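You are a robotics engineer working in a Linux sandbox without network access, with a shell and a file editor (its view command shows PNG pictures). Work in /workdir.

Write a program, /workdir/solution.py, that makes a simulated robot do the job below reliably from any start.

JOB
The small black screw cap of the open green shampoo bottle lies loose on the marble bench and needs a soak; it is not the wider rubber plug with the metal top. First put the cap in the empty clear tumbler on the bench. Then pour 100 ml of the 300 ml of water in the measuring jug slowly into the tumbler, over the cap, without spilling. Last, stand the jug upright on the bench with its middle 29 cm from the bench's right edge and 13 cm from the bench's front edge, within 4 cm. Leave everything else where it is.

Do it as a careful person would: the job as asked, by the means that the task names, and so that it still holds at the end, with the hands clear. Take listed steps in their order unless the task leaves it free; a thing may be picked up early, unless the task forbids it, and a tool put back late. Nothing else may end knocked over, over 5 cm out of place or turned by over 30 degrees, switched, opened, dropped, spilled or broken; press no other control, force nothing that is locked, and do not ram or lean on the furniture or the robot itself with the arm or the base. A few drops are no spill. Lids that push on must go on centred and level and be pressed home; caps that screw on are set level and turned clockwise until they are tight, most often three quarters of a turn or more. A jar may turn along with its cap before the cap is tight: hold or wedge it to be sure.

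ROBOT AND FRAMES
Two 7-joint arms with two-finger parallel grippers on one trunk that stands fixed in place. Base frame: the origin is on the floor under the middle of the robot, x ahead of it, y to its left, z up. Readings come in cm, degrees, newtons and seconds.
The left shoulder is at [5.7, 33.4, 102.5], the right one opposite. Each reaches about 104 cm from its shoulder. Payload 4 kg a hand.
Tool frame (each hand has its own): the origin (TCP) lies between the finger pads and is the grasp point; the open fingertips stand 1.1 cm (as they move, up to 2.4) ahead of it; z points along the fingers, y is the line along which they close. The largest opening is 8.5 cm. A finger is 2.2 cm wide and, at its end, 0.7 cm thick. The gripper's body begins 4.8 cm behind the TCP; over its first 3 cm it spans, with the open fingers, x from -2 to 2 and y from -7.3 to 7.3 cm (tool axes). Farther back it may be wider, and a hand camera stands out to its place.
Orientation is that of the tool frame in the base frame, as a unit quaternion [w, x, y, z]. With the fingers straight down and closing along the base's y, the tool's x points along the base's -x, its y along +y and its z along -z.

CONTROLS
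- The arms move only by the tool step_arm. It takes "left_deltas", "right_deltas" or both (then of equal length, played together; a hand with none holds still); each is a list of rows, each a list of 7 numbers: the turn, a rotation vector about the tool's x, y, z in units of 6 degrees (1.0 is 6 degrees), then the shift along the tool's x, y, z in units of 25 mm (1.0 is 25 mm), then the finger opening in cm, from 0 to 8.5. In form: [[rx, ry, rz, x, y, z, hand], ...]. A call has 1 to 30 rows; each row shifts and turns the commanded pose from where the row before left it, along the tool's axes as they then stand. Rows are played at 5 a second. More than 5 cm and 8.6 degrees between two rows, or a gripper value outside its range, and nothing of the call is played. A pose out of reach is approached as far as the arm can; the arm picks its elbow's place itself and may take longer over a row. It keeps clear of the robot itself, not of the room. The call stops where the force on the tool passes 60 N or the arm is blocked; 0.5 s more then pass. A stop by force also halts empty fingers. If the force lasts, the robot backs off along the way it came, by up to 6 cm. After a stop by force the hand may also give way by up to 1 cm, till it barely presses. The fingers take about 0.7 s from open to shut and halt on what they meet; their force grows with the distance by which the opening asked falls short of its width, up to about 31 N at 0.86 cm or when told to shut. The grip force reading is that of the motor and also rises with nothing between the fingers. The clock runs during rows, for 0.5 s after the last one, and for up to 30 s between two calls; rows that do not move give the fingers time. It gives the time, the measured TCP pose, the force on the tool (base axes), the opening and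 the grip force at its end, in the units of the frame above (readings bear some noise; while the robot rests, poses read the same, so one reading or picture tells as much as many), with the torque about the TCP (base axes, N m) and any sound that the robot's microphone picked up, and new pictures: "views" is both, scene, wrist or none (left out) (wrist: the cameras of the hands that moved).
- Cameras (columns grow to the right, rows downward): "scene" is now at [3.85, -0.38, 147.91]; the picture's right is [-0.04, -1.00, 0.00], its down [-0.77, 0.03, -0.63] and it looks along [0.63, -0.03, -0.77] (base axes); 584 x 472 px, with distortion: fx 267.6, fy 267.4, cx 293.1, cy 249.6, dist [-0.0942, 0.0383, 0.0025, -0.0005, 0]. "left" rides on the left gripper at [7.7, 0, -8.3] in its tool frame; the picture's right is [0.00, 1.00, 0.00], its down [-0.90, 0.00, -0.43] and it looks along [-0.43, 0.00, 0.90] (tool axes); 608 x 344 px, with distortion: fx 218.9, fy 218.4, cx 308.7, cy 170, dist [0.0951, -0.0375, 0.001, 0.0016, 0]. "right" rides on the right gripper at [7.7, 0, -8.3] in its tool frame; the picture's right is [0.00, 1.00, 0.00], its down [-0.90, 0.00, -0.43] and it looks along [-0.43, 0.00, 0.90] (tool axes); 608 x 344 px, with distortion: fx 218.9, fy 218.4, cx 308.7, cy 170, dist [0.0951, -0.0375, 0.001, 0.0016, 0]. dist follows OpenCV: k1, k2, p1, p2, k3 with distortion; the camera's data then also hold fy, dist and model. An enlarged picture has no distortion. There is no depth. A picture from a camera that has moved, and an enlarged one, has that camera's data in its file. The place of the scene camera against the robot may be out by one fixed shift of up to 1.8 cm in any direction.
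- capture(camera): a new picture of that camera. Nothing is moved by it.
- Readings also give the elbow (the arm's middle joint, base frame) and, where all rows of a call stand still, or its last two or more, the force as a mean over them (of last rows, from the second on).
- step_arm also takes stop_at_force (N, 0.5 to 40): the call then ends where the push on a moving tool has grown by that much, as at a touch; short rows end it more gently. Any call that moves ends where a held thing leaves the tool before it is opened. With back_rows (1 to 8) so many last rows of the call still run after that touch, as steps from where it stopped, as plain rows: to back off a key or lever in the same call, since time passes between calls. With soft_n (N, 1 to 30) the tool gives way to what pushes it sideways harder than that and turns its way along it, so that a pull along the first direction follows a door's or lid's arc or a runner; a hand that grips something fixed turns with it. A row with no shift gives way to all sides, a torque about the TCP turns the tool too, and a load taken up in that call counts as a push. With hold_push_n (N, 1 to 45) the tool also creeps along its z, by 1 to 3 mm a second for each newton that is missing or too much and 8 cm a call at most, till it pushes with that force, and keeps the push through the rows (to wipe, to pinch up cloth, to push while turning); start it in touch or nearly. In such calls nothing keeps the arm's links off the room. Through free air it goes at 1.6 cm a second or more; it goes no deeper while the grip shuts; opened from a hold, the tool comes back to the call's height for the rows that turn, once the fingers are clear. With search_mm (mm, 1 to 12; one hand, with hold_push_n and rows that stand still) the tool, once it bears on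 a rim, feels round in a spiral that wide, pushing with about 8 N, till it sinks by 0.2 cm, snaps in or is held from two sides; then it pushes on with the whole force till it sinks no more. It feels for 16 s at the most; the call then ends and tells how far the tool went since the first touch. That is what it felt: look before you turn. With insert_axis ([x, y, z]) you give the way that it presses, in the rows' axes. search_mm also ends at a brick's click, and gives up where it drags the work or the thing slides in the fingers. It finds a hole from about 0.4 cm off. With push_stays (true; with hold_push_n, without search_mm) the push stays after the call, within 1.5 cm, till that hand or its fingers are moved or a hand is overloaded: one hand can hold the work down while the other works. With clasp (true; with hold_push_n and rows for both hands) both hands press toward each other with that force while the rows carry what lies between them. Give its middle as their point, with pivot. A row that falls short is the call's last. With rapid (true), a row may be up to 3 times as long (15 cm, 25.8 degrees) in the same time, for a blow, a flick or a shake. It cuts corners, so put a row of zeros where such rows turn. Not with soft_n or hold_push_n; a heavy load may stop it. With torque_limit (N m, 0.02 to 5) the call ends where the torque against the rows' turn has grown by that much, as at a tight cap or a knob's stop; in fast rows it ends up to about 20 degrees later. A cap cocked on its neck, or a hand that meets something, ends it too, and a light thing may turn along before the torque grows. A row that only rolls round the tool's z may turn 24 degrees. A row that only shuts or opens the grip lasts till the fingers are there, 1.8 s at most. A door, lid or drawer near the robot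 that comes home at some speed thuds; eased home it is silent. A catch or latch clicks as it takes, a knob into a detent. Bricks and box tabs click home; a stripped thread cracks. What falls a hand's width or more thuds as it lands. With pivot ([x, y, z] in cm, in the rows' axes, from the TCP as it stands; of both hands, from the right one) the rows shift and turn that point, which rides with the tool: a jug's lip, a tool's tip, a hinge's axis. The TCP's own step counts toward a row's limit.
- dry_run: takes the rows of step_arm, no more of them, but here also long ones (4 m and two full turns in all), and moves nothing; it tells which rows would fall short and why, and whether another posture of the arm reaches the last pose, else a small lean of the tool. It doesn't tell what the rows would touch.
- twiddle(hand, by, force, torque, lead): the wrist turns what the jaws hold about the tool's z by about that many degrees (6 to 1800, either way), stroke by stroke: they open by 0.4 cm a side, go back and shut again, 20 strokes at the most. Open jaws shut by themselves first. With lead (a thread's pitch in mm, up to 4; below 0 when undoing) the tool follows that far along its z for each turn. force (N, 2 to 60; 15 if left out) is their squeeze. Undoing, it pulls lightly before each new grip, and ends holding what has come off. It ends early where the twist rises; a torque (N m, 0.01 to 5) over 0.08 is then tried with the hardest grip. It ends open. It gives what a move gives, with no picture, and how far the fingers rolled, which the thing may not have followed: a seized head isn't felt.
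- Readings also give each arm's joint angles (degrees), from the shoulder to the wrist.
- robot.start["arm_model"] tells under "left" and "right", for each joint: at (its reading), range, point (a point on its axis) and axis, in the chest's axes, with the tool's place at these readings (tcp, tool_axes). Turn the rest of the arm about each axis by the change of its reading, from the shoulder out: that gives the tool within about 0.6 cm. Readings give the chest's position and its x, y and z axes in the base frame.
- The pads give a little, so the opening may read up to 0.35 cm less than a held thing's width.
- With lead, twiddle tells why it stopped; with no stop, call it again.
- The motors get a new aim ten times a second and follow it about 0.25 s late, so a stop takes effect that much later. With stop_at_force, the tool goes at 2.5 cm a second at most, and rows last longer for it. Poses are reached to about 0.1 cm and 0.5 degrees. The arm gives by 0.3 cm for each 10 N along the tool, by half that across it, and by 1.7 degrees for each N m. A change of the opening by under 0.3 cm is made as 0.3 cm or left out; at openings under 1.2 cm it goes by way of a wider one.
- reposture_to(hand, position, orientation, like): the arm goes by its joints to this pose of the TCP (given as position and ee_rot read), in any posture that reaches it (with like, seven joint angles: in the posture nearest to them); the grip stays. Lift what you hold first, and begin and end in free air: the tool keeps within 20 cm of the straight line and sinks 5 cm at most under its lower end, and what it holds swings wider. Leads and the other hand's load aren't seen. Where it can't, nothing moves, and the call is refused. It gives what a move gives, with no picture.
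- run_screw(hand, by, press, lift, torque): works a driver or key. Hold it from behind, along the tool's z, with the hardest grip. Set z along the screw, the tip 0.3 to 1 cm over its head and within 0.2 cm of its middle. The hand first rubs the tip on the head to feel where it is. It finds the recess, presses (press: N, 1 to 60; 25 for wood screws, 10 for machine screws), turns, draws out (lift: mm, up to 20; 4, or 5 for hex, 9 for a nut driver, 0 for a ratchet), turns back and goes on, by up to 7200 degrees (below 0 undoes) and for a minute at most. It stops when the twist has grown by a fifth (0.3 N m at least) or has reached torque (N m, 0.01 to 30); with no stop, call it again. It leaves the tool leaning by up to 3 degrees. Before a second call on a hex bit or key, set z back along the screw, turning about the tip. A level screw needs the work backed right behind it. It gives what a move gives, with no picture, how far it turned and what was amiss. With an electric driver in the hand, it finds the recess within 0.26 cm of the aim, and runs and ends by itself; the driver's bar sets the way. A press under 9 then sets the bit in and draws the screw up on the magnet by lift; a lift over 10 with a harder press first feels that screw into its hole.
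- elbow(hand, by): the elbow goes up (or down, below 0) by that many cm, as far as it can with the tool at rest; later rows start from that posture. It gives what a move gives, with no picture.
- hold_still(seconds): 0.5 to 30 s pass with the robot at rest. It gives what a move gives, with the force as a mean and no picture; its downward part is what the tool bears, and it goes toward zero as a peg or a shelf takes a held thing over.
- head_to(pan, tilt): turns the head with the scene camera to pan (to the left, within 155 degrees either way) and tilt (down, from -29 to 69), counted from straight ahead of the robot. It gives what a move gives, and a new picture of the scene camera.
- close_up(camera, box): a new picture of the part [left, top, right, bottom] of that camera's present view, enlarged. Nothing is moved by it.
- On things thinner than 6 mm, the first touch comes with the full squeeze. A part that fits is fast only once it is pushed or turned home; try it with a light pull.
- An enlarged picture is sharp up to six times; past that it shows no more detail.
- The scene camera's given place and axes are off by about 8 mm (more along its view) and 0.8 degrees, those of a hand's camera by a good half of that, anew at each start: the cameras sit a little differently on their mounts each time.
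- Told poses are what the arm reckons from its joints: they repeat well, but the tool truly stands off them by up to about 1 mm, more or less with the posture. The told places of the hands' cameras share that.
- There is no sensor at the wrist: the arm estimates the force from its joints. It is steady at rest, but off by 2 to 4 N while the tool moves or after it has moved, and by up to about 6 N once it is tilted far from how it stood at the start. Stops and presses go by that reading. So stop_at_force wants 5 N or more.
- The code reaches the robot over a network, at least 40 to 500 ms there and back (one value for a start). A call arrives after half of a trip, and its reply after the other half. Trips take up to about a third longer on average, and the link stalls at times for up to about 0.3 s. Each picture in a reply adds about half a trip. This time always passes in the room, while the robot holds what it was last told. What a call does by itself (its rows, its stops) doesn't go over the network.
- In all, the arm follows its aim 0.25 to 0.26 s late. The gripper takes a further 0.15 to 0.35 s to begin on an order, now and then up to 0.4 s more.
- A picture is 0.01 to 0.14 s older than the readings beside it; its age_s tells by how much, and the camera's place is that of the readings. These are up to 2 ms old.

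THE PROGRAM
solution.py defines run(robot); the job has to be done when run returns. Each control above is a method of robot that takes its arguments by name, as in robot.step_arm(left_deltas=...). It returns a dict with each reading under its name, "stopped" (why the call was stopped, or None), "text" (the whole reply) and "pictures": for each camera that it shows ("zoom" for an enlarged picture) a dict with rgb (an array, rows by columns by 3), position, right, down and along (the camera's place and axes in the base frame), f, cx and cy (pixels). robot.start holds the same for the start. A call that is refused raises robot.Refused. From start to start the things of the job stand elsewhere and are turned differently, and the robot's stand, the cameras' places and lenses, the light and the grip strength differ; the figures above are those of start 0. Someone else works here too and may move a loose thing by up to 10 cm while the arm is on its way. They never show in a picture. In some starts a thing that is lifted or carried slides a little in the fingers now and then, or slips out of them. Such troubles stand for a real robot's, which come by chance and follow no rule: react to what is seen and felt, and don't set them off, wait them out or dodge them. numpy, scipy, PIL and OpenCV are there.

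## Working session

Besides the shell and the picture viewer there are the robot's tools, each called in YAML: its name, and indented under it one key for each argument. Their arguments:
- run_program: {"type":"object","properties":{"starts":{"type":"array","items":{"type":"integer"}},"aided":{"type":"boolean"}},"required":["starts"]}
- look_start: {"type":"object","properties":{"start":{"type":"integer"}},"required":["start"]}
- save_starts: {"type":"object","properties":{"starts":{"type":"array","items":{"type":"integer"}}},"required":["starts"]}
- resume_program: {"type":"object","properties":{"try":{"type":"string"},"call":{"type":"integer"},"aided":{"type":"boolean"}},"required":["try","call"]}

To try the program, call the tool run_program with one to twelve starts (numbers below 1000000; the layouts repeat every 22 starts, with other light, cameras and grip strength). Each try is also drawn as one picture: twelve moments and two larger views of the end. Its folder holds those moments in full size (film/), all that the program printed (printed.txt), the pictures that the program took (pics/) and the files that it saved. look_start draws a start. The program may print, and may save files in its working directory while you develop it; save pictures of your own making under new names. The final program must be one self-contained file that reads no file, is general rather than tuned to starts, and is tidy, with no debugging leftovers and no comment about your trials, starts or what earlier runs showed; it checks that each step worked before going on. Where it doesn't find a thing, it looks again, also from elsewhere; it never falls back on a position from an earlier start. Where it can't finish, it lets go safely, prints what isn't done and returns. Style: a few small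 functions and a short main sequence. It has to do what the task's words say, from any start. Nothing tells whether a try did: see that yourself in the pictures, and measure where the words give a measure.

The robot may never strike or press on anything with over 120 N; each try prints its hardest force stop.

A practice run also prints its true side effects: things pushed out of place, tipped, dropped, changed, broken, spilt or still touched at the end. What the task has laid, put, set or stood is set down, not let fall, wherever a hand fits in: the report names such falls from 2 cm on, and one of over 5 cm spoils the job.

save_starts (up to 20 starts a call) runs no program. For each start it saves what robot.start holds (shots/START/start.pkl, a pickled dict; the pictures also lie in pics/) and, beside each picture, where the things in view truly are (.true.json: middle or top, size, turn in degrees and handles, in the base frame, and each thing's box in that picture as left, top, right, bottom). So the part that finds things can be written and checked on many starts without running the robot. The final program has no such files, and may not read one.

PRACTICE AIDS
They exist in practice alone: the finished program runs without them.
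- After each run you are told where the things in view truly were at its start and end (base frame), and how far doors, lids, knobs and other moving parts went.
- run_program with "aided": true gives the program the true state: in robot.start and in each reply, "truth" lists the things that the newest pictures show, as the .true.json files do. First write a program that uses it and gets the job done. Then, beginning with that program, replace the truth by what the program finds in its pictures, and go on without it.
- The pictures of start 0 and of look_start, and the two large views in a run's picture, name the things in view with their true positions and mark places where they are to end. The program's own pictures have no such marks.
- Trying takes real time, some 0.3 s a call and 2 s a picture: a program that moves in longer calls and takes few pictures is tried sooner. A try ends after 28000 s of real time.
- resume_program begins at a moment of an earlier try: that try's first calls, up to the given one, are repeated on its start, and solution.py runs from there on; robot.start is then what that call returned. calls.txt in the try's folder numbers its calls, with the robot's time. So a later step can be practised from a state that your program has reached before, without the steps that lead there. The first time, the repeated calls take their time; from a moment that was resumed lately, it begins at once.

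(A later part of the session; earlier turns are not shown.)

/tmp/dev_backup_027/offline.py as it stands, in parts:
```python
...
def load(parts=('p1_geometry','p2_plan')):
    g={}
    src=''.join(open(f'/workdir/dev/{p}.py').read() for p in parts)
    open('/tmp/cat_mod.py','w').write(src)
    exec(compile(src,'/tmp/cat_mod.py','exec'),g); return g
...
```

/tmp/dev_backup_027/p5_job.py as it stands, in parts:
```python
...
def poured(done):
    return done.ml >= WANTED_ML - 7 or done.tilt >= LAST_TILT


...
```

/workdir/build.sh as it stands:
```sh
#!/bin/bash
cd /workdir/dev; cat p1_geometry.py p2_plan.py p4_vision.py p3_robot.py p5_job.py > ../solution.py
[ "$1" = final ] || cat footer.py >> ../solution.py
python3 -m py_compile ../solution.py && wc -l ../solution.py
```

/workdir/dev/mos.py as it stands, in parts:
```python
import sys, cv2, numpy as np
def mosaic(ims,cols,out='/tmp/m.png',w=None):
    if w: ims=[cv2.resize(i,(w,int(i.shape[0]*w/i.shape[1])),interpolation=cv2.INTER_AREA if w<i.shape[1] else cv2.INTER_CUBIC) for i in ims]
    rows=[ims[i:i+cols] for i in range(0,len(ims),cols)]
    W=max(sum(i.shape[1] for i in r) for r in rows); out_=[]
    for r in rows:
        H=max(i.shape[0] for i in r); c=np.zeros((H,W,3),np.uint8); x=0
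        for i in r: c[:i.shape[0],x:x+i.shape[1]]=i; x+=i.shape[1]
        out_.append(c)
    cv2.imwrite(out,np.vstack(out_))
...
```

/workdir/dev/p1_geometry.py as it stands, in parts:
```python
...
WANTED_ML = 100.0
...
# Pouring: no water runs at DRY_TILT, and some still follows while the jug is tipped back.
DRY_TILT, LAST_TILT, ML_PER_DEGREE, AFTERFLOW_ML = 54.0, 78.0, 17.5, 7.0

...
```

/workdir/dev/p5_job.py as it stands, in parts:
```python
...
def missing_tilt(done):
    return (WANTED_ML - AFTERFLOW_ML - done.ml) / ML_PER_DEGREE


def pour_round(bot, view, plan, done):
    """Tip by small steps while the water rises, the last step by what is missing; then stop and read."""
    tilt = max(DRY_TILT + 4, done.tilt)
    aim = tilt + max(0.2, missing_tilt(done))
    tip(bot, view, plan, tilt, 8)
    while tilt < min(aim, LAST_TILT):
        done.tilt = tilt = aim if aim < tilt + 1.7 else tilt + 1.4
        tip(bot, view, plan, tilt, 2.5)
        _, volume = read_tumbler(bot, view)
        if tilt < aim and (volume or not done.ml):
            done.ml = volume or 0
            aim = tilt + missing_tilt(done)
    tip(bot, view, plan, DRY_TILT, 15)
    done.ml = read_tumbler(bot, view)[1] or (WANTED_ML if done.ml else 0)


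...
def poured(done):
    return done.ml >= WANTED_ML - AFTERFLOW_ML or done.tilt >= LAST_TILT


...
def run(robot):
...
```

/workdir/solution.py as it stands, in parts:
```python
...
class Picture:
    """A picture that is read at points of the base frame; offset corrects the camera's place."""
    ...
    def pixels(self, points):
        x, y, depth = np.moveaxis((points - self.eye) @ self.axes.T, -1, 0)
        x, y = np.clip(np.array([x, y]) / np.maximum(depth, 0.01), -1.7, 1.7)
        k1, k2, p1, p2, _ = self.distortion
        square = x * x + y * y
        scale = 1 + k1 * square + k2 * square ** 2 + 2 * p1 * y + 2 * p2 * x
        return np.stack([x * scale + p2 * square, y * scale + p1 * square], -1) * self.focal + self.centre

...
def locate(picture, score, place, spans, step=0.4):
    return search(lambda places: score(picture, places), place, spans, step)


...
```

```bash
cd /workdir; cat > /tmp/pourfit.py <<'EOF'
import glob,re,numpy as np
D=[]
for f in sorted(glob.glob('runs/0*/log.txt')):
    if int(f[5:8])<20: continue
    tilt=None;rd=[];last=None;end=None;times=[]
    for l in open(f):
        m=re.match(r'\[\s*([\d.]+)\s+\d+\] \d+ tip \(([\d.]+)\)',l)
        if m:
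            tilt=float(m[2])
            if tilt>55: last=tilt;times.append(float(m[1]))
            if tilt==0: break
        m=re.match(r'\[\s*([\d.]+)\s+\d+\] \d+ water_volume \(\) -> ([\d.]+)',l)
        if m:
            if tilt==54 and last: end=float(m[2]);break
            rd.append((tilt,float(m[2])))
    if end and len(rd)>=2: D.append((f[5:17],rd,last,end,np.median(np.diff(times))))
print(len(D),'END mean',np.mean([d[3] for d in D]),np.std([d[3] for d in D]))
for slope in (16,17.5,19):
  for k in (1,2,3,4):
    r=[]
    for n,rd,last,end,dt in D:
        pre=[(t,v) for t,v in rd if t<last-1e-6][-k:]
        r.append(end-np.mean([v+slope*(last-t) for t,v in pre]))
    print(slope,k,'afterflow %.1f sd %.1f max %.1f min %.1f'%(np.mean(r),np.std(r),max(r),min(r)), 'corr dt %.2f'%np.corrcoef(r,[d[4] for d in D])[0,1])
EOF
python3 /tmp/pourfit.py
```

```text
43 END mean 101.19023255813954 6.0166661897549165
16 1 afterflow 10.1 sd 6.0 max 21.5 min -8.8 corr dt 0.05
16 2 afterflow 11.6 sd 4.8 max 22.3 min 2.3 corr dt -0.04
16 3 afterflow 11.6 sd 4.6 max 20.3 min 2.3 corr dt -0.05
16 4 afterflow 11.6 sd 4.6 max 20.3 min 2.3 corr dt -0.04
17.5 1 afterflow 8.7 sd 6.1 max 20.6 min -9.8 corr dt 0.03
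17.5 2 afterflow 9.0 sd 5.0 max 20.7 min -1.0 corr dt -0.06
17.5 3 afterflow 8.3 sd 4.8 max 17.6 min -1.0 corr dt -0.07
17.5 4 afterflow 8.2 sd 4.7 max 17.6 min -1.0 corr dt -0.05
19 1 afterflow 7.2 sd 6.3 max 19.7 min -10.7 corr dt 0.02
19 2 afterflow 6.5 sd 5.3 max 19.1 min -4.3 corr dt -0.08
19 3 afterflow 5.1 sd 5.0 max 15.0 min -4.3 corr dt -0.09
19 4 afterflow 4.9 sd 4.9 max 15.0 min -4.3 corr dt -0.05
```

```bash
cd /workdir; python3 - <<'EOF'
def sub(path, old, new, n=1):
    s=open(path).read(); assert s.count(old)==n, (path, old, s.count(old)); open(path,'w').write(s.replace(old,new))
sub('dev/p5_job.py', '''    tilt = max(DRY_TILT + 4, done.tilt)
''', '''    tilt, estimates = max(DRY_TILT + 4, done.tilt), []
''')
sub('dev/p5_job.py', '''        if tilt < aim and (volume or not done.ml):
            done.ml = volume or 0
            aim = tilt + missing_tilt(done)
''', '''        if tilt < aim and volume:
            done.ml = volume
            estimates.append(tilt + missing_tilt(done))
            aim = np.mean(estimates[-3:])
        elif not done.ml:
            aim = tilt + missing_tilt(done)
''')
sub('dev/p5_job.py', 'done.ml >= WANTED_ML - AFTERFLOW_ML or', 'done.ml >= WANTED_ML - 7 or')
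sub('dev/p1_geometry.py', '54.0, 78.0, 17.5, 7.0', '54.0, 78.0, 17.5, 8.5')
EOF
./build.sh final; awk 'length>120' solution.py; python3 -m pyflakes solution.py 2>&1 | head; sed -n '/^def missing_tilt/,/^def pour(/p' solution.py; grep -n -i -E "debug|start [0-9]|trial|open\(|pickle|truth" solution.py
```

```text
1063 ../solution.py
python3.13: No module named pyflakes
def missing_tilt(done):
    return (WANTED_ML - AFTERFLOW_ML - done.ml) / ML_PER_DEGREE


def pour_round(bot, view, plan, done):
    """Tip by small steps while the water rises, the last step by what is missing; then stop and read."""
    tilt, estimates = max(DRY_TILT + 4, done.tilt), []
    aim = tilt + max(0.2, missing_tilt(done))
    tip(bot, view, plan, tilt, 8)
    while tilt < min(aim, LAST_TILT):
        done.tilt = tilt = aim if aim < tilt + 1.7 else tilt + 1.4
        tip(bot, view, plan, tilt, 2.5)
        _, volume = read_tumbler(bot, view)
        if tilt < aim and volume:
            done.ml = volume
            estimates.append(tilt + missing_tilt(done))
            aim = np.mean(estimates[-3:])
        elif not done.ml:
            aim = tilt + missing_tilt(done)
    tip(bot, view, plan, DRY_TILT, 15)
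    done.ml = read_tumbler(bot, view)[1] or (WANTED_ML if done.ml else 0)


def pour(bot, view, plan, done):
```

run_program:
  starts: [308,309,310,311,312,313,314,315,316,317,318,319]

```text
start 308: the program ran to its end; ended at 225 s after 107 calls; force stops 0; side effects: none; picture: runs/030_start308/film.png
truly, at the start (base frame, cm): lid middle [72.0, 24.0, 80.8], turned -90.0 degrees; tumbler middle [66.2, 5.6, 84.6], turned 119.0 degrees; measuring jug middle [72.5, -20.8, 87.3], turned 158.0 degrees; front strip top [72.8, -2.8, 80.0], turned -90.0 degrees
truly, at the end (base frame, cm): tumbler middle [66.2, 5.6, 84.6], turned 119.0 degrees; measuring jug middle [74.1, -29.3, 87.3], turned 60.0 degrees; front strip top [72.8, -2.8, 80.0], turned -90.0 degrees; bathroom door middle [27.5, 82.1, 100.4], turned to 0.0 degrees (shut 0.0, open 88.0); door knob middle [57.4, 81.5, 98.5], turned to -0.0 degrees (shut 0.0, open 60.0)
truly, parts that move: bathroom door turns from 0 (shut) to 88 (open) degrees: 0 at the start, 0 to 0 on the way, 0 at the end; door knob turns from 0 (shut) to 60 (open) degrees: -0 at the start, -0 to -0 on the way, -0 at the end; spray trigger turns from 0 (shut) to 20 (open) degrees: -0 at the start, -0 to -0 on the way, -0 at the end; soap box flap turns from 0 (shut) to 88 (open) degrees: 0 at the start, 0 to 0 on the way, 0 at the end; empty soap box flap turns from 0 (shut) to 88 (open) degrees: 62 at the start, 62 to 62 on the way, 62 at the end; shower cap box flap turns from 0 (shut) to 88 (open) degrees: 0 at the start, 0 to 0 on the way, 0 at the end
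The cap is in the tumbler.
About 100 ml have been poured.
The jug stands at its place.

start 309: the program ran to its end; ended at 180 s after 84 calls; force stops 0; side effects: none; picture: runs/030_start309/film.png
truly, at the start (base frame, cm): lid middle [72.0, 24.0, 80.8], turned -90.0 degrees; tumbler middle [75.2, 13.0, 84.6], turned 171.0 degrees; measuring jug middle [70.4, -3.2, 87.3], turned -32.0 degrees; bathroom door middle [27.5, 82.1, 100.4], turned to 0.0 degrees (shut 0.0, open 88.0); door knob middle [57.4, 81.5, 98.5], turned to -0.0 degrees (shut 0.0, open 60.0)
truly, at the end (base frame, cm): lid middle [76.7, 13.5, 83.2], turned -92.0 degrees; tumbler middle [75.2, 13.0, 84.6], turned 171.0 degrees; measuring jug middle [73.0, -32.1, 87.3], turned -64.0 degrees; front strip top [72.8, -2.8, 80.0], turned -90.0 degrees; bathroom door middle [27.5, 82.1, 100.4], turned to 0.0 degrees (shut 0.0, open 88.0); door knob middle [57.4, 81.5, 98.5], turned to -0.0 degrees (shut 0.0, open 60.0)
truly, parts that move: bathroom door turns from 0 (shut) to 88 (open) degrees: 0 at the start, 0 to 0 on the way, 0 at the end; door knob turns from 0 (shut) to 60 (open) degrees: -0 at the start, -0 to -0 on the way, -0 at the end; empty soap box flap turns from 0 (shut) to 88 (open) degrees: 62 at the start, 62 to 62 on the way, 62 at the end; shower cap box flap turns from 0 (shut) to 88 (open) degrees: 0 at the start, 0 to 0 on the way, 0 at the end; soap box flap turns from 0 (shut) to 88 (open) degrees: 0 at the start, 0 to 0 on the way, 0 at the end; spray trigger turns from 0 (shut) to 20 (open) degrees: -0 at the start, -0 to -0 on the way, -0 at the end
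The cap is in the tumbler.
About 95 ml have been poured.
The jug stands at its place.

start 310: the program ran to its end; ended at 161 s after 86 calls; force stops 0; side effects: none; picture: runs/030_start310/film.png
truly, at the start (base frame, cm): lid middle [77.0, 29.0, 80.8], turned -90.0 degrees; tumbler middle [69.9, 11.7, 84.6], turned -95.0 degrees; measuring jug middle [89.0, -10.2, 87.3], turned -94.0 degrees; front strip top [77.8, 2.2, 80.0], turned -90.0 degrees
truly, at the end (base frame, cm): lid middle [67.7, 11.3, 83.5], turned -100.0 degrees; tumbler middle [69.9, 11.7, 84.6], turned -95.0 degrees; measuring jug middle [78.7, -26.5, 87.3], turned -60.0 degrees; front strip top [77.8, 2.2, 80.0], turned -90.0 degrees; bathroom door middle [32.5, 87.1, 100.4], turned to 0.0 degrees (shut 0.0, open 88.0)
truly, parts that move: bathroom door turns from 0 (shut) to 88 (open) degrees: 0 at the start, 0 to 0 on the way, 0 at the end; spray trigger turns from 0 (shut) to 20 (open) degrees: -0 at the start, -0 to -0 on the way, -0 at the end; empty soap box flap turns from 0 (shut) to 88 (open) degrees: 62 at the start, 62 to 62 on the way, 62 at the end; shower cap box flap turns from 0 (shut) to 88 (open) degrees: 0 at the start, 0 to 0 on the way, 0 at the end; soap box flap turns from 0 (shut) to 88 (open) degrees: 0 at the start, 0 to 0 on the way, 0 at the end
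The cap is in the tumbler.
About 100 ml have been poured.
The jug stands at its place.

start 311: the program ran to its end; ended at 399 s after 157 calls; force stops 0; side effects: none; picture: runs/030_start311/film.png
truly, at the start (base frame, cm): lid middle [77.0, 34.0, 80.8], turned -90.0 degrees; tumbler middle [69.5, 8.5, 84.6], turned 56.0 degrees; measuring jug middle [74.3, -8.9, 87.3], turned 69.0 degrees
truly, at the end (base frame, cm): tumbler middle [69.2, 7.8, 84.6], turned 45.0 degrees; measuring jug middle [78.6, -17.8, 87.3], turned 57.0 degrees; front strip top [77.8, 7.2, 80.0], turned -90.0 degrees; bathroom door middle [32.5, 92.1, 100.4], turned to 0.0 degrees (shut 0.0, open 88.0)
truly, parts that move: bathroom door turns from 0 (shut) to 88 (open) degrees: 0 at the start, 0 to 0 on the way, 0 at the end; spray trigger turns from 0 (shut) to 20 (open) degrees: -0 at the start, -0 to -0 on the way, -0 at the end; empty soap box flap turns from 0 (shut) to 88 (open) degrees: 62 at the start, 62 to 62 on the way, 62 at the end; shower cap box flap turns from 0 (shut) to 88 (open) degrees: 0 at the start, 0 to 0 on the way, 0 at the end; soap box flap turns from 0 (shut) to 88 (open) degrees: 0 at the start, 0 to 0 on the way, 0 at the end
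Trouble: the left hand did not arrive: it fell short.
Trouble: the fingers missed the handle.
The cap is in the tumbler.
About 108 ml have been poured.
The jug stands at its place.

start 312: the program ran to its end; ended at 167 s after 88 calls; force stops 0; side effects: none; picture: runs/030_start312/film.png
truly, at the start (base frame, cm): lid middle [72.0, 24.0, 80.8], turned -90.0 degrees; tumbler middle [72.2, 10.8, 84.6], turned 113.0 degrees; measuring jug middle [66.6, -9.1, 87.3], turned 69.0 degrees; front strip top [72.8, -2.8, 80.0], turned -90.0 degrees; bathroom door middle [27.5, 82.1, 100.4], turned to 0.0 degrees (shut 0.0, open 88.0); door knob middle [57.4, 81.5, 98.5], turned to -0.0 degrees (shut 0.0, open 60.0)
truly, at the end (base frame, cm): tumbler middle [72.2, 10.8, 84.6], turned 113.0 degrees; measuring jug middle [74.3, -28.9, 87.3], turned 40.0 degrees; front strip top [72.8, -2.8, 80.0], turned -90.0 degrees; bathroom door middle [27.5, 82.1, 100.4], turned to 0.0 degrees (shut 0.0, open 88.0); door knob middle [57.4, 81.5, 98.5], turned to -0.0 degrees (shut 0.0, open 60.0)
truly, parts that move: bathroom door turns from 0 (shut) to 88 (open) degrees: 0 at the start, 0 to 0 on the way, 0 at the end; door knob turns from 0 (shut) to 60 (open) degrees: -0 at the start, -0 to -0 on the way, -0 at the end; spray trigger turns from 0 (shut) to 20 (open) degrees: -0 at the start, -0 to -0 on the way, -0 at the end; empty soap box flap turns from 0 (shut) to 88 (open) degrees: 62 at the start, 62 to 62 on the way, 62 at the end; shower cap box flap turns from 0 (shut) to 88 (open) degrees: 0 at the start, 0 to 0 on the way, 0 at the end; soap box flap turns from 0 (shut) to 88 (open) degrees: 0 at the start, 0 to 0 on the way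, 0 at the end
The cap is in the tumbler.
About 103 ml have been poured.
The jug stands at its place.

start 313: the program ran to its end; ended at 148 s after 82 calls; force stops 0; side effects: none; picture: runs/030_start313/film.png
truly, at the start (base frame, cm): lid middle [72.0, 34.0, 80.8], turned -90.0 degrees; tumbler middle [68.6, 17.8, 84.6], turned 6.0 degrees; measuring jug middle [79.6, -7.2, 87.3], turned -56.0 degrees; front strip top [72.8, 7.2, 80.0], turned -90.0 degrees; bathroom door middle [27.5, 92.1, 100.4], turned to 0.0 degrees (shut 0.0, open 88.0)
truly, at the end (base frame, cm): lid middle [68.9, 19.4, 83.2], turned -100.0 degrees; tumbler middle [68.6, 17.8, 84.6], turned 6.0 degrees; measuring jug middle [74.4, -21.9, 87.3], turned -41.0 degrees; front strip top [72.8, 7.2, 80.0], turned -90.0 degrees; bathroom door middle [27.5, 92.1, 100.4], turned to 0.0 degrees (shut 0.0, open 88.0)
truly, parts that move: bathroom door turns from 0 (shut) to 88 (open) degrees: 0 at the start, 0 to 0 on the way, 0 at the end; spray trigger turns from 0 (shut) to 20 (open) degrees: -0 at the start, -0 to -0 on the way, -0 at the end; empty soap box flap turns from 0 (shut) to 88 (open) degrees: 62 at the start, 62 to 62 on the way, 62 at the end; shower cap box flap turns from 0 (shut) to 88 (open) degrees: 0 at the start, 0 to 0 on the way, 0 at the end; soap box flap turns from 0 (shut) to 88 (open) degrees: 0 at the start, 0 to 0 on the way, 0 at the end
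The cap is in the tumbler.
About 98 ml have been poured.
The jug stands at its place.

start 314: the program ran to its end; ended at 172 s after 86 calls; force stops 0; side effects: none; picture: runs/030_start314/film.png
truly, at the start (base frame, cm): lid middle [72.0, 24.0, 80.8], turned -90.0 degrees; tumbler middle [65.7, 2.9, 84.6], turned 132.0 degrees; measuring jug middle [76.9, -16.6, 87.3], turned -120.0 degrees; front strip top [72.8, -2.7, 80.0], turned -90.0 degrees; bathroom door middle [27.5, 82.1, 100.4], turned to 0.0 degrees (shut 0.0, open 88.0); door knob middle [57.4, 81.5, 98.5], turned to -0.0 degrees (shut 0.0, open 60.0); door bolt middle [58.4, 78.9, 84.2], slid to 0.0 (shut 0.0, open 2.6)
truly, at the end (base frame, cm): lid middle [66.1, 2.3, 83.4], turned -102.0 degrees; tumbler middle [65.7, 2.9, 84.6], turned 132.0 degrees; measuring jug middle [73.9, -30.6, 87.3], turned -58.0 degrees; front strip top [72.8, -2.7, 80.0], turned -90.0 degrees; bathroom door middle [27.5, 82.1, 100.4], turned to 0.0 degrees (shut 0.0, open 88.0); door knob middle [57.4, 81.5, 98.5], turned to -0.0 degrees (shut 0.0, open 60.0)
truly, parts that move: bathroom door turns from 0 (shut) to 88 (open) degrees: 0 at the start, 0 to 0 on the way, 0 at the end; door knob turns from 0 (shut) to 60 (open) degrees: -0 at the start, -0 to -0 on the way, -0 at the end; door bolt slides from 0 (shut) to 26 (open) mm: 0 at the start, 0 to 0 on the way, 0 at the end; spray trigger turns from 0 (shut) to 20 (open) degrees: -0 at the start, -0 to -0 on the way, -0 at the end; empty soap box flap turns from 0 (shut) to 88 (open) degrees: 62 at the start, 62 to 62 on the way, 62 at the end; shower cap box flap turns from 0 (shut) to 88 (open) degrees: 0 at the start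, 0 to 0 on the way, 0 at the end; soap box flap turns from 0 (shut) to 88 (open) degrees: 0 at the start, 0 to 0 on the way, 0 at the end
The cap is in the tumbler.
About 98 ml have been poured.
The jug stands at its place.

start 315: the program ran to its end; ended at 158 s after 86 calls; force stops 0; side effects: none; picture: runs/030_start315/film.png
truly, at the start (base frame, cm): lid middle [82.0, 24.0, 80.8], turned -90.0 degrees; tumbler middle [78.6, 11.8, 84.6], turned -61.0 degrees; measuring jug middle [78.0, -15.4, 87.3], turned -103.0 degrees; front strip top [82.8, -2.8, 80.0], turned -90.0 degrees
truly, at the end (base frame, cm): lid middle [79.5, 11.3, 83.2], turned -71.0 degrees; tumbler middle [78.6, 11.8, 84.6], turned -61.0 degrees; measuring jug middle [83.3, -31.2, 87.3], turned -75.0 degrees; front strip top [82.8, -2.8, 80.0], turned -90.0 degrees; bathroom door middle [37.5, 82.1, 100.4], turned to 0.0 degrees (shut 0.0, open 88.0)
truly, parts that move: bathroom door turns from 0 (shut) to 88 (open) degrees: 0 at the start, 0 to 0 on the way, 0 at the end; spray trigger turns from 0 (shut) to 20 (open) degrees: -0 at the start, -0 to -0 on the way, -0 at the end; empty soap box flap turns from 0 (shut) to 88 (open) degrees: 62 at the start, 62 to 62 on the way, 62 at the end; shower cap box flap turns from 0 (shut) to 88 (open) degrees: 0 at the start, 0 to 0 on the way, 0 at the end; soap box flap turns from 0 (shut) to 88 (open) degrees: 0 at the start, 0 to 0 on the way, 0 at the end
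The cap is in the tumbler.
About 96 ml have been poured.
The jug stands at its place.

start 316: the program ran to its end; ended at 249 s after 109 calls; force stops 0; side effects: none; picture: runs/030_start316/film.png
truly, at the start (base frame, cm): lid middle [77.0, 29.0, 80.8], turned -90.0 degrees; tumbler middle [73.1, 6.5, 84.6], turned -161.0 degrees; measuring jug middle [77.6, -14.4, 87.3], turned -164.0 degrees; front strip top [77.8, 2.2, 80.0], turned -90.0 degrees
truly, at the end (base frame, cm): tumbler middle [73.1, 6.5, 84.6], turned -161.0 degrees; measuring jug middle [79.2, -25.2, 87.3], turned -80.0 degrees; front strip top [77.8, 2.2, 80.0], turned -90.0 degrees; bathroom door middle [32.5, 87.1, 100.4], turned to 0.0 degrees (shut 0.0, open 88.0)
truly, parts that move: bathroom door turns from 0 (shut) to 88 (open) degrees: 0 at the start, 0 to 0 on the way, 0 at the end; spray trigger turns from 0 (shut) to 20 (open) degrees: -0 at the start, -0 to -0 on the way, -0 at the end; empty soap box flap turns from 0 (shut) to 88 (open) degrees: 62 at the start, 62 to 62 on the way, 62 at the end; shower cap box flap turns from 0 (shut) to 88 (open) degrees: 0 at the start, 0 to 0 on the way, 0 at the end; soap box flap turns from 0 (shut) to 88 (open) degrees: 0 at the start, 0 to 0 on the way, 0 at the end
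The cap is in the tumbler.
About 104 ml have been poured.
The jug stands at its place.

start 317: the program ran to its end; ended at 243 s after 114 calls; force stops 0; side effects: none; picture: runs/030_start317/film.png
truly, at the start (base frame, cm): lid middle [77.0, 34.0, 80.8], turned -90.0 degrees; tumbler middle [75.9, 21.1, 84.6], turned 4.0 degrees; measuring jug middle [82.6, -3.6, 87.3], turned 152.0 degrees; front strip top [77.8, 7.2, 80.0], turned -90.0 degrees
truly, at the end (base frame, cm): tumbler middle [75.9, 21.1, 84.6], turned 4.0 degrees; measuring jug middle [79.8, -19.3, 87.3], turned 40.0 degrees; front strip top [77.8, 7.2, 80.0], turned -90.0 degrees; bathroom door middle [32.5, 92.1, 100.4], turned to 0.0 degrees (shut 0.0, open 88.0)
truly, parts that move: bathroom door turns from 0 (shut) to 88 (open) degrees: 0 at the start, 0 to 0 on the way, 0 at the end; spray trigger turns from 0 (shut) to 20 (open) degrees: -0 at the start, -0 to -0 on the way, -0 at the end; empty soap box flap turns from 0 (shut) to 88 (open) degrees: 62 at the start, 62 to 62 on the way, 62 at the end; shower cap box flap turns from 0 (shut) to 88 (open) degrees: 0 at the start, 0 to 0 on the way, 0 at the end; soap box flap turns from 0 (shut) to 88 (open) degrees: 0 at the start, 0 to 0 on the way, 0 at the end
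The cap is in the tumbler.
About 103 ml have been poured.
The jug stands at its place.

start 318: the program ran to its end; ended at 184 s after 84 calls; force stops 0; side effects: none; picture: runs/030_start318/film.png
truly, at the start (base frame, cm): lid middle [77.0, 29.0, 80.8], turned -90.0 degrees; tumbler middle [82.0, 18.7, 84.6], turned -158.0 degrees; measuring jug middle [70.6, -0.6, 87.3], turned -90.0 degrees
truly, at the end (base frame, cm): lid middle [83.7, 18.2, 83.3], turned -90.0 degrees; tumbler middle [82.0, 18.7, 84.6], turned -158.0 degrees; measuring jug middle [78.8, -26.0, 87.3], turned -57.0 degrees; front strip top [77.8, 2.2, 80.0], turned -90.0 degrees; bathroom door middle [32.5, 87.1, 100.4], turned to 0.0 degrees (shut 0.0, open 88.0)
truly, parts that move: bathroom door turns from 0 (shut) to 88 (open) degrees: 0 at the start, 0 to 0 on the way, 0 at the end; spray trigger turns from 0 (shut) to 20 (open) degrees: -0 at the start, -0 to -0 on the way, -0 at the end; empty soap box flap turns from 0 (shut) to 88 (open) degrees: 62 at the start, 62 to 62 on the way, 62 at the end; shower cap box flap turns from 0 (shut) to 88 (open) degrees: 0 at the start, 0 to 0 on the way, 0 at the end; soap box flap turns from 0 (shut) to 88 (open) degrees: 0 at the start, 0 to 0 on the way, 0 at the end
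The cap is in the tumbler.
About 101 ml have been poured.
The jug stands at its place.

start 319: the program ran to its end; ended at 200 s after 86 calls; force stops 0; side effects: none; picture: runs/030_start319/film.png
truly, at the start (base frame, cm): lid middle [82.0, 29.0, 80.8], turned -90.0 degrees; tumbler middle [82.1, 17.5, 84.6], turned 6.0 degrees; measuring jug middle [90.4, -5.9, 87.3], turned 102.0 degrees; front strip top [82.8, 2.3, 80.0], turned -90.0 degrees; bathroom door middle [37.5, 87.1, 100.4], turned to 0.0 degrees (shut 0.0, open 88.0)
truly, at the end (base frame, cm): tumbler middle [82.1, 17.5, 84.6], turned 6.0 degrees; measuring jug middle [84.6, -22.9, 87.3], turned 61.0 degrees; front strip top [82.8, 2.3, 80.0], turned -90.0 degrees; bathroom door middle [37.5, 87.1, 100.4], turned to 0.0 degrees (shut 0.0, open 88.0)
truly, parts that move: bathroom door turns from 0 (shut) to 88 (open) degrees: 0 at the start, 0 to 0 on the way, 0 at the end; spray trigger turns from 0 (shut) to 20 (open) degrees: -0 at the start, -0 to -0 on the way, -0 at the end; empty soap box flap turns from 0 (shut) to 88 (open) degrees: 62 at the start, 62 to 62 on the way, 62 at the end; shower cap box flap turns from 0 (shut) to 88 (open) degrees: 0 at the start, 0 to 0 on the way, 0 at the end; soap box flap turns from 0 (shut) to 88 (open) degrees: 0 at the start, 0 to 0 on the way, 0 at the end
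The cap is in the tumbler.
About 106 ml have been poured.
The jug stands at its place.
```

```bash
cd /workdir; ls runs/030_start311 runs/030_start311/pics | head -120 | tr '\n' ' '; echo; cat runs/030_start311/calls.txt | tr '\n' ';' | cut -c1-4500; ls runs/030_start311/film
```

```text
runs/030_start311: calls.txt film film.png pics printed.txt solution.py  runs/030_start311/pics: 000_left.json 000_left.png 000_right.json 000_right.png 000_scene.json 000_scene.png 005_scene.json 005_scene.png 006_zoom.json 006_zoom.png 007_zoom.json 007_zoom.png 008_zoom.json 008_zoom.png 009_zoom.json 009_zoom.png 014_left.json 014_left.png 015_zoom.json 015_zoom.png 016_zoom.json 016_zoom.png 019_left.json 019_left.png 020_zoom.json 020_zoom.png 021_zoom.json 021_zoom.png 027_left.json 027_left.png 035_zoom.json 035_zoom.png 036_scene.json 036_scene.png 037_zoom.json 037_zoom.png 038_zoom.json 038_zoom.png 039_zoom.json 039_zoom.png 040_zoom.json 040_zoom.png 046_zoom.json 046_zoom.png 047_zoom.json 047_zoom.png 049_zoom.json 049_zoom.png 050_zoom.json 050_zoom.png 051_left.json 051_left.png 058_left.json 058_left.png 065_left.json 065_left.png 074_scene.json 074_scene.png 075_zoom.json 075_zoom.png 076_zoom.json 076_zoom.png 077_zoom.json 077_zoom.png 078_zoom.json 078_zoom.png 082_zoom.json 082_zoom.png 083_zoom.json 083_zoom.png 086_zoom.json 086_zoom.png 087_zoom.json 087_zoom.png 088_left.json 088_left.png 095_scene.json 095_scene.png 096_zoom.json 096_zoom.png 097_zoom.json 097_zoom.png 098_zoom.json 098_zoom.png 099_zoom.json 099_zoom.png 103_zoom.json 103_zoom.png 104_zoom.json 104_zoom.png 106_zoom.json 106_zoom.png 107_zoom.json 107_zoom.png 108_left.json 108_left.png 113_left.json 113_left.png 121_scene.json 121_scene.png 122_zoom.json 122_zoom.png 123_zoom.json 123_zoom.png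 124_zoom.json 124_zoom.png 125_zoom.json 125_zoom.png 129_zoom.json 129_zoom.png 130_zoom.json 
1 8.3 s reposture_to;2 16.6 s reposture_to;3 17.9 s head_to;4 18.3 s close_up;5 18.7 s close_up;6 19.1 s close_up;7 25.4 s close_up;8 30.6 s step_arm;9 33.7 s reposture_to;10 34.0 s capture;11 35.1 s close_up;12 35.6 s close_up;13 38.6 s step_arm;14 38.9 s capture;15 39.9 s close_up;16 40.4 s close_up;17 42.2 s step_arm;18 43.8 s step_arm;19 49.0 s step_arm;20 49.2 s capture;21 53.2 s step_arm;22 54.5 s step_arm;23 56.3 s step_arm;24 58.3 s step_arm;25 61.9 s reposture_to;26 62.1 s close_up;27 63.6 s head_to;28 63.9 s close_up;29 64.3 s close_up;30 64.7 s close_up;31 70.1 s close_up;32 90.5 s step_arm;33 97.5 s reposture_to;34 97.7 s close_up;35 98.2 s close_up;36 100.9 s step_arm;37 101.1 s close_up;38 101.6 s close_up;39 102.2 s capture;40 107.0 s step_arm;41 108.4 s step_arm;42 115.1 s step_arm;43 116.8 s step_arm;44 117.0 s capture;45 120.3 s step_arm;46 122.8 s step_arm;47 129.4 s step_arm;48 131.2 s step_arm;49 131.4 s capture;50 134.4 s step_arm;51 135.7 s step_arm;52 137.6 s step_arm;53 139.7 s step_arm;54 142.9 s step_arm;55 150.1 s reposture_to;56 151.4 s head_to;57 151.7 s close_up;58 152.1 s close_up;59 152.5 s close_up;60 158.6 s close_up;61 177.2 s step_arm;62 184.8 s reposture_to;63 185.1 s close_up;64 185.6 s close_up;65 188.2 s step_arm;66 188.5 s close_up;67 188.9 s close_up;68 189.4 s capture;69 193.8 s step_arm;70 195.3 s step_arm;71 196.8 s step_arm;72 200.0 s step_arm;73 207.7 s reposture_to;74 208.9 s head_to;75 209.3 s close_up;76 209.7 s close_up;77 210.0 s close_up;78 218.0 s close_up;79 240.0 s step_arm;80 247.3 s reposture_to;81 247.5 s close_up;82 248.1 s close_up;83 250.7 s step_arm;84 251.0 s close_up;85 251.6 s close_up;86 252.1 s capture;87 256.8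 s step_arm;88 258.1 s step_arm;89 262.8 s step_arm;90 263.0 s capture;91 267.3 s step_arm;92 268.4 s step_arm;93 271.2 s step_arm;94 273.2 s step_arm;95 276.5 s step_arm;96 283.4 s reposture_to;97 284.7 s head_to;98 285.1 s close_up;99 285.4 s close_up;100 285.8 s close_up;101 293.5 s close_up;102 297.5 s step_arm;103 304.6 s reposture_to;104 304.8 s close_up;105 305.3 s close_up;106 308.2 s step_arm;107 308.5 s close_up;108 309.0 s close_up;109 309.6 s capture;110 314.7 s step_arm;111 316.0 s step_arm;112 319.3 s step_arm;113 319.5 s capture;114 322.8 s step_arm;115 323.0 s close_up;116 328.3 s step_arm;117 328.5 s capture;118 331.4 s step_arm;119 331.6 s close_up;120 333.1 s step_arm;121 334.5 s step_arm;122 334.7 s close_up;123 336.4 s step_arm;124 336.7 s close_up;125 338.2 s step_arm;126 338.4 s close_up;127 339.9 s step_arm;128 340.1 s close_up;129 341.8 s step_arm;130 342.1 s close_up;131 343.8 s step_arm;132 344.0 s close_up;133 345.5 s step_arm;134 345.8 s close_up;135 347.3 s step_arm;136 347.5 s close_up;137 349.2 s step_arm;138 349.4 s close_up;139 350.7 s step_arm;140 351.0 s close_up;141 353.1 s step_arm;142 353.3 s close_up;143 357.8 s step_arm;144 364.7 s step_arm;145 366.1 s step_arm;146 366.3 s capture;147 369.8 s step_arm;148 373.1 s step_arm;149 375.8 s step_arm;150 377.9 s step_arm;151 381.5 s step_arm;152 388.9 s reposture_to;153 390.1 s head_to;154 390.5 s close_up;155 390.9 s close_up;156 391.2 s close_up;157 398.3 s close_up;
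00_0s.png
01_18s.png
02_44s.png
03_62s.png
04_90s.png
05_115s.png
06_150s.png
07_188s.png
08_240s.png
09_285s.png
10_358s.png
11_399s.png
```

View /workdir/runs/030_start311/film.png

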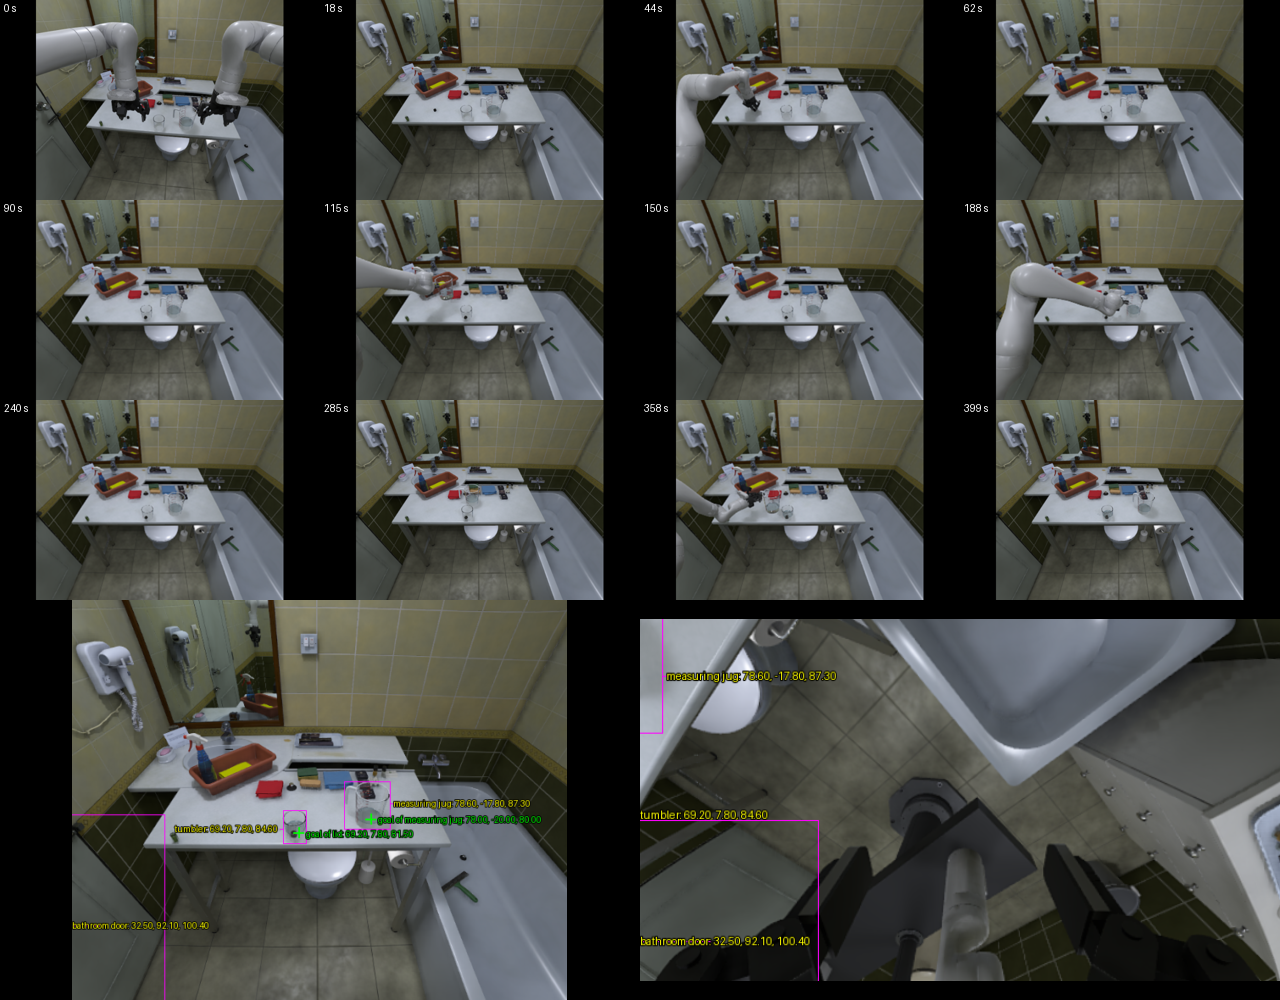

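```bash
cd /workdir; cat > /tmp/mont.py <<'EOF'
import sys,cv2,numpy as np
cols,w=int(sys.argv[1]),int(sys.argv[2]);ims=[]
for f in sys.argv[3:]:
    im=cv2.imread(f);im=cv2.resize(im,(w,int(im.shape[0]*w/im.shape[1])),interpolation=cv2.INTER_AREA if im.shape[1]>w else cv2.INTER_CUBIC)
    cv2.putText(im,f.split('start')[-1].replace('/pics','').replace('.png',''),(4,14),0,0.45,(0,255,255),1);ims.append(im)
h=max(i.shape[0] for i in ims);ims=[np.pad(i,((0,h-i.shape[0]),(0,0),(0,0))) for i in ims]
while len(ims)%cols: ims.append(ims[0]*0)
cv2.imwrite('/tmp/m.png',np.vstack([np.hstack(ims[i:i+cols]) for i in range(0,len(ims),cols)]))
EOF
P=runs/030_start311/pics; python3 /tmp/mont.py 2 608 $P/051_left.png $P/058_left.png $P/065_left.png $P/088_left.png $P/108_left.png $P/113_left.png; cp /tmp/m.png /tmp/m1.png
cat > /tmp/ends.py <<'EOF'
import sys,glob,json,cv2,numpy as np,subprocess
files=[]
for d in sys.argv[1:]:
    zs=sorted(glob.glob(d+'/pics/*_zoom.json'))
    fs=[json.load(open(z)) for z in zs]
    f=np.array([x.get('f',x.get('fx')) for x in fs])
    k=[i for i in range(len(f)) if f[i]>0.93*f.max()][-1]
    files.append(zs[k].replace('.json','.png'))
subprocess.run(['python3','/tmp/mont.py','4','360']+files)
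EOF
python3 /tmp/ends.py runs/030_start3*
```

```text
(no output)
```

View /tmp/m1.png

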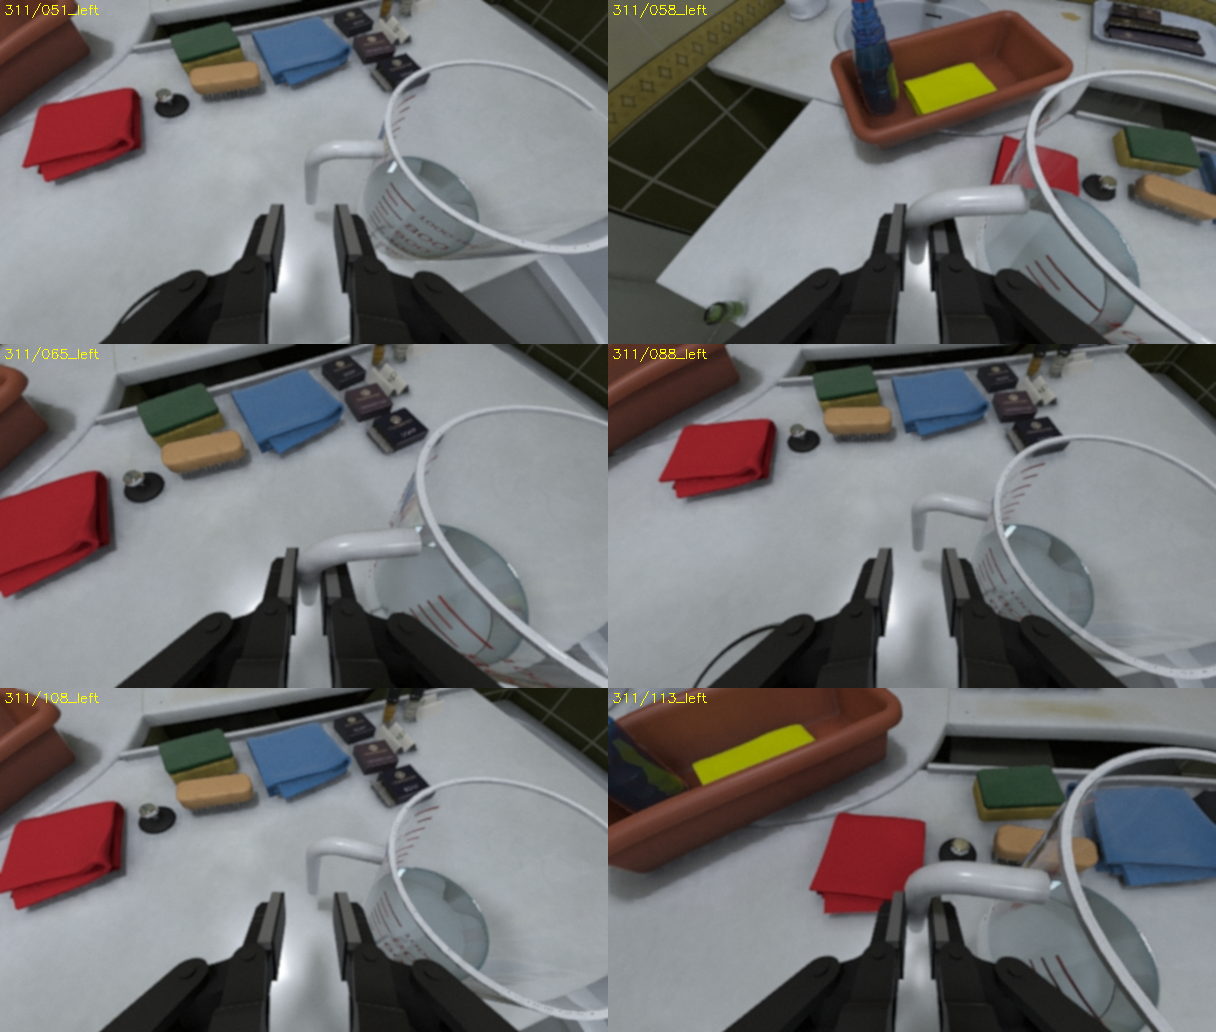

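View /tmp/m.png

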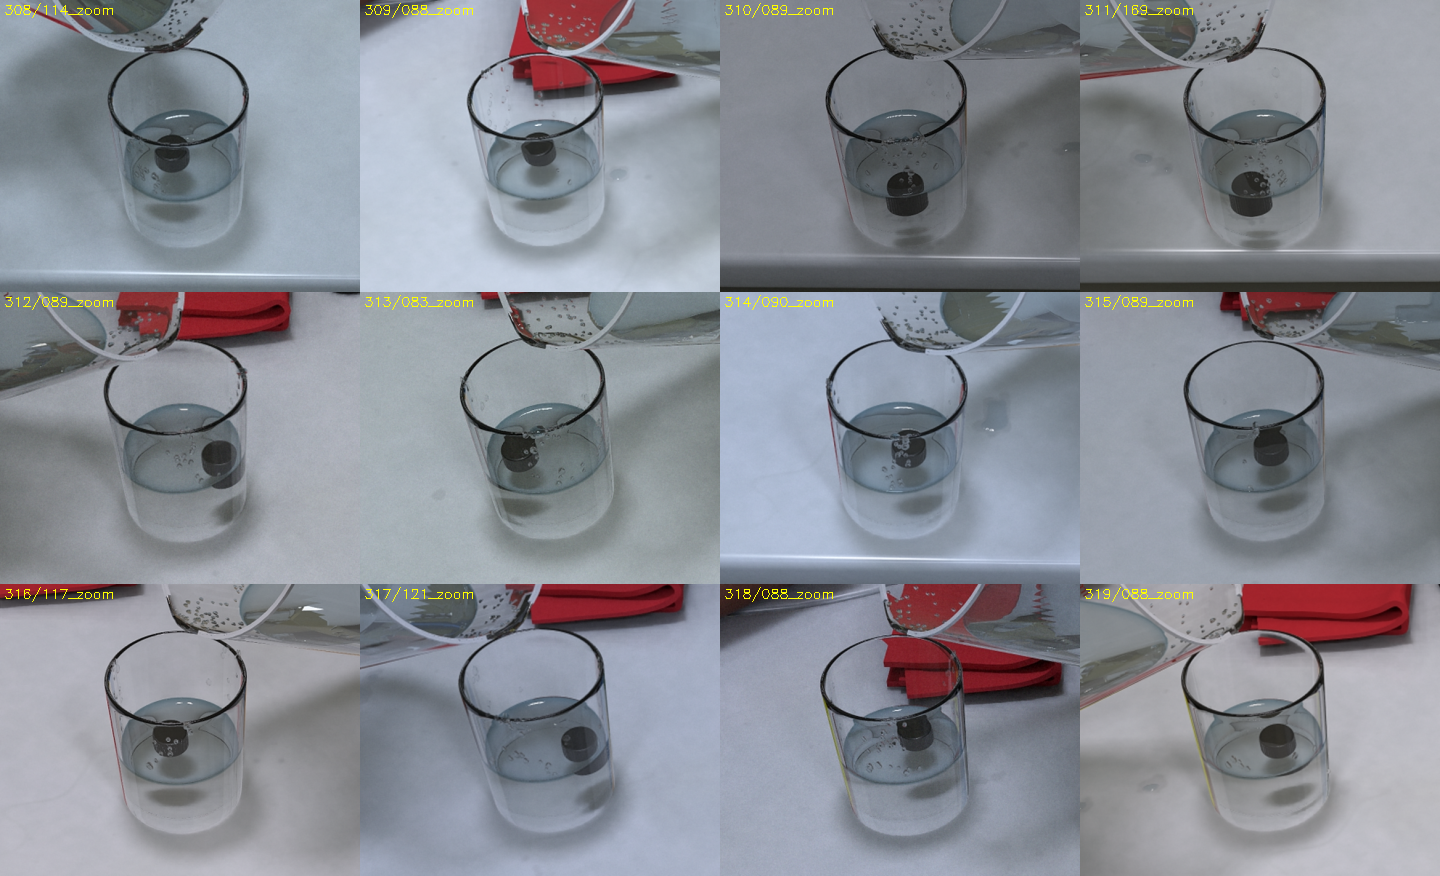

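```bash
cd /workdir; cp solution.py /tmp/solution_final_030.py; rm -rf /tmp/dev_backup_030; cp -r dev /tmp/dev_backup_030; cat > /tmp/tpos.py <<'EOF'
import sys,glob,json,cv2,numpy as np
sys.path.insert(0,'/workdir'); import solution as S
d=sys.argv[1]; t=np.array([float(sys.argv[2]),float(sys.argv[3]),80])
for z in sorted(glob.glob(d+'/pics/*_zoom.json')):
    j=json.load(open(z)); j['rgb']=cv2.imread(z.replace('.json','.png'))[...,::-1].copy()
    p=S.Picture(j); px=p.pixels(t+[0,0,9])
    h,w=p.light.shape
    if not(40<px[0]<w-40 and 40<px[1]<h-40): continue
    f,q=S.locate(p,S.tumbler_score,t,(4,4,0))
    print(z[-13:],f.round(2),round(q,2))
EOF
export OMP_NUM_THREADS=1; cat runs/030_start311/pics/006_zoom.json | head -c 400; echo; python3 /tmp/tpos.py runs/030_start311 69.5 8.5 | head -40; ./build.sh
```

```text
{"position": [4.88, 0.01, 149.41], "right": [0.0008, -1.0, 0.0], "down": [-0.6688, -0.0006, -0.7434], "along": [0.7434, 0.0006, -0.6688], "f": 1061.1, "cx": 741.7, "cy": 208.4, "age_s": 0.043}
007_zoom.json [68.97  9.7  80.  ] 0.99
015_zoom.json [68.97  9.7  80.  ] 1.0
020_zoom.json [68.97  9.7  80.  ] 0.99
035_zoom.json [69.01  9.7  80.  ] 0.99
038_zoom.json [69.01  9.7  80.  ] 0.99
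046_zoom.json [68.97  9.7  80.  ] 1.0
049_zoom.json [68.97  9.43 80.  ] 0.13
076_zoom.json [68.7   8.94 80.  ] 0.99
082_zoom.json [68.7   8.94 80.  ] 1.0
086_zoom.json [71.46  8.1  80.  ] 0.03
097_zoom.json [68.7   8.94 80.  ] 0.99
103_zoom.json [68.7   8.94 80.  ] 0.99
106_zoom.json [68.66  8.9  80.  ] 0.61
123_zoom.json [68.7   8.94 80.  ] 0.99
125_zoom.json [68.7   8.94 80.  ] 0.77
129_zoom.json [68.7   8.99 80.  ] 0.99
130_zoom.json [68.7   8.94 80.  ] 1.0
132_zoom.json [68.7   8.99 80.  ] 0.99
133_zoom.json [68.7   8.99 80.  ] 0.99
141_zoom.json [68.7   8.99 80.  ] 0.99
145_zoom.json [68.61  8.9  80.  ] 0.94
148_zoom.json [68.74  8.99 80.  ] 0.85
150_zoom.json [68.61  8.86 80.  ] 0.8
152_zoom.json [68.61  8.86 80.  ] 0.82
155_zoom.json [68.61  8.9  80.  ] 0.8
157_zoom.json [68.61  8.99 80.  ] 0.77
159_zoom.json [68.61  9.03 80.  ] 0.74
161_zoom.json [68.74  8.99 80.  ] 0.7
163_zoom.json [68.7  8.9 80. ] 0.76
165_zoom.json [68.61  8.9  80.  ] 0.74
167_zoom.json [68.61  8.99 80.  ] 0.72
169_zoom.json [68.61  8.94 80.  ] 0.81
184_zoom.json [68.7   8.99 80.  ] 0.97
1150 ../solution.py
```

run_program:
  starts: [311]
  aided: true

```text
start 311: the program ran to its end; ended at 275 s after 112 calls; force stops 0; side effects: none; picture: runs/031_start311/film.png
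truly, at the start (base frame, cm): lid middle [77.0, 34.0, 80.8], turned -90.0 degrees; tumbler middle [69.5, 8.5, 84.6], turned 56.0 degrees; measuring jug middle [74.3, -8.9, 87.3], turned 69.0 degrees
truly, at the end (base frame, cm): tumbler middle [69.5, 8.5, 84.6], turned 56.0 degrees; measuring jug middle [79.3, -18.2, 87.3], turned 60.0 degrees; front strip top [77.8, 7.2, 80.0], turned -90.0 degrees; bathroom door middle [32.5, 92.1, 100.4], turned to 0.0 degrees (shut 0.0, open 88.0)
truly, parts that move: bathroom door turns from 0 (shut) to 88 (open) degrees: 0 at the start, 0 to 0 on the way, 0 at the end; spray trigger turns from 0 (shut) to 20 (open) degrees: -0 at the start, -0 to -0 on the way, -0 at the end; empty soap box flap turns from 0 (shut) to 88 (open) degrees: 62 at the start, 62 to 62 on the way, 62 at the end; shower cap box flap turns from 0 (shut) to 88 (open) degrees: 0 at the start, 0 to 0 on the way, 0 at the end; soap box flap turns from 0 (shut) to 88 (open) degrees: 0 at the start, 0 to 0 on the way, 0 at the end
The cap is in the tumbler.
About 104 ml have been poured.
The jug stands at its place.
```

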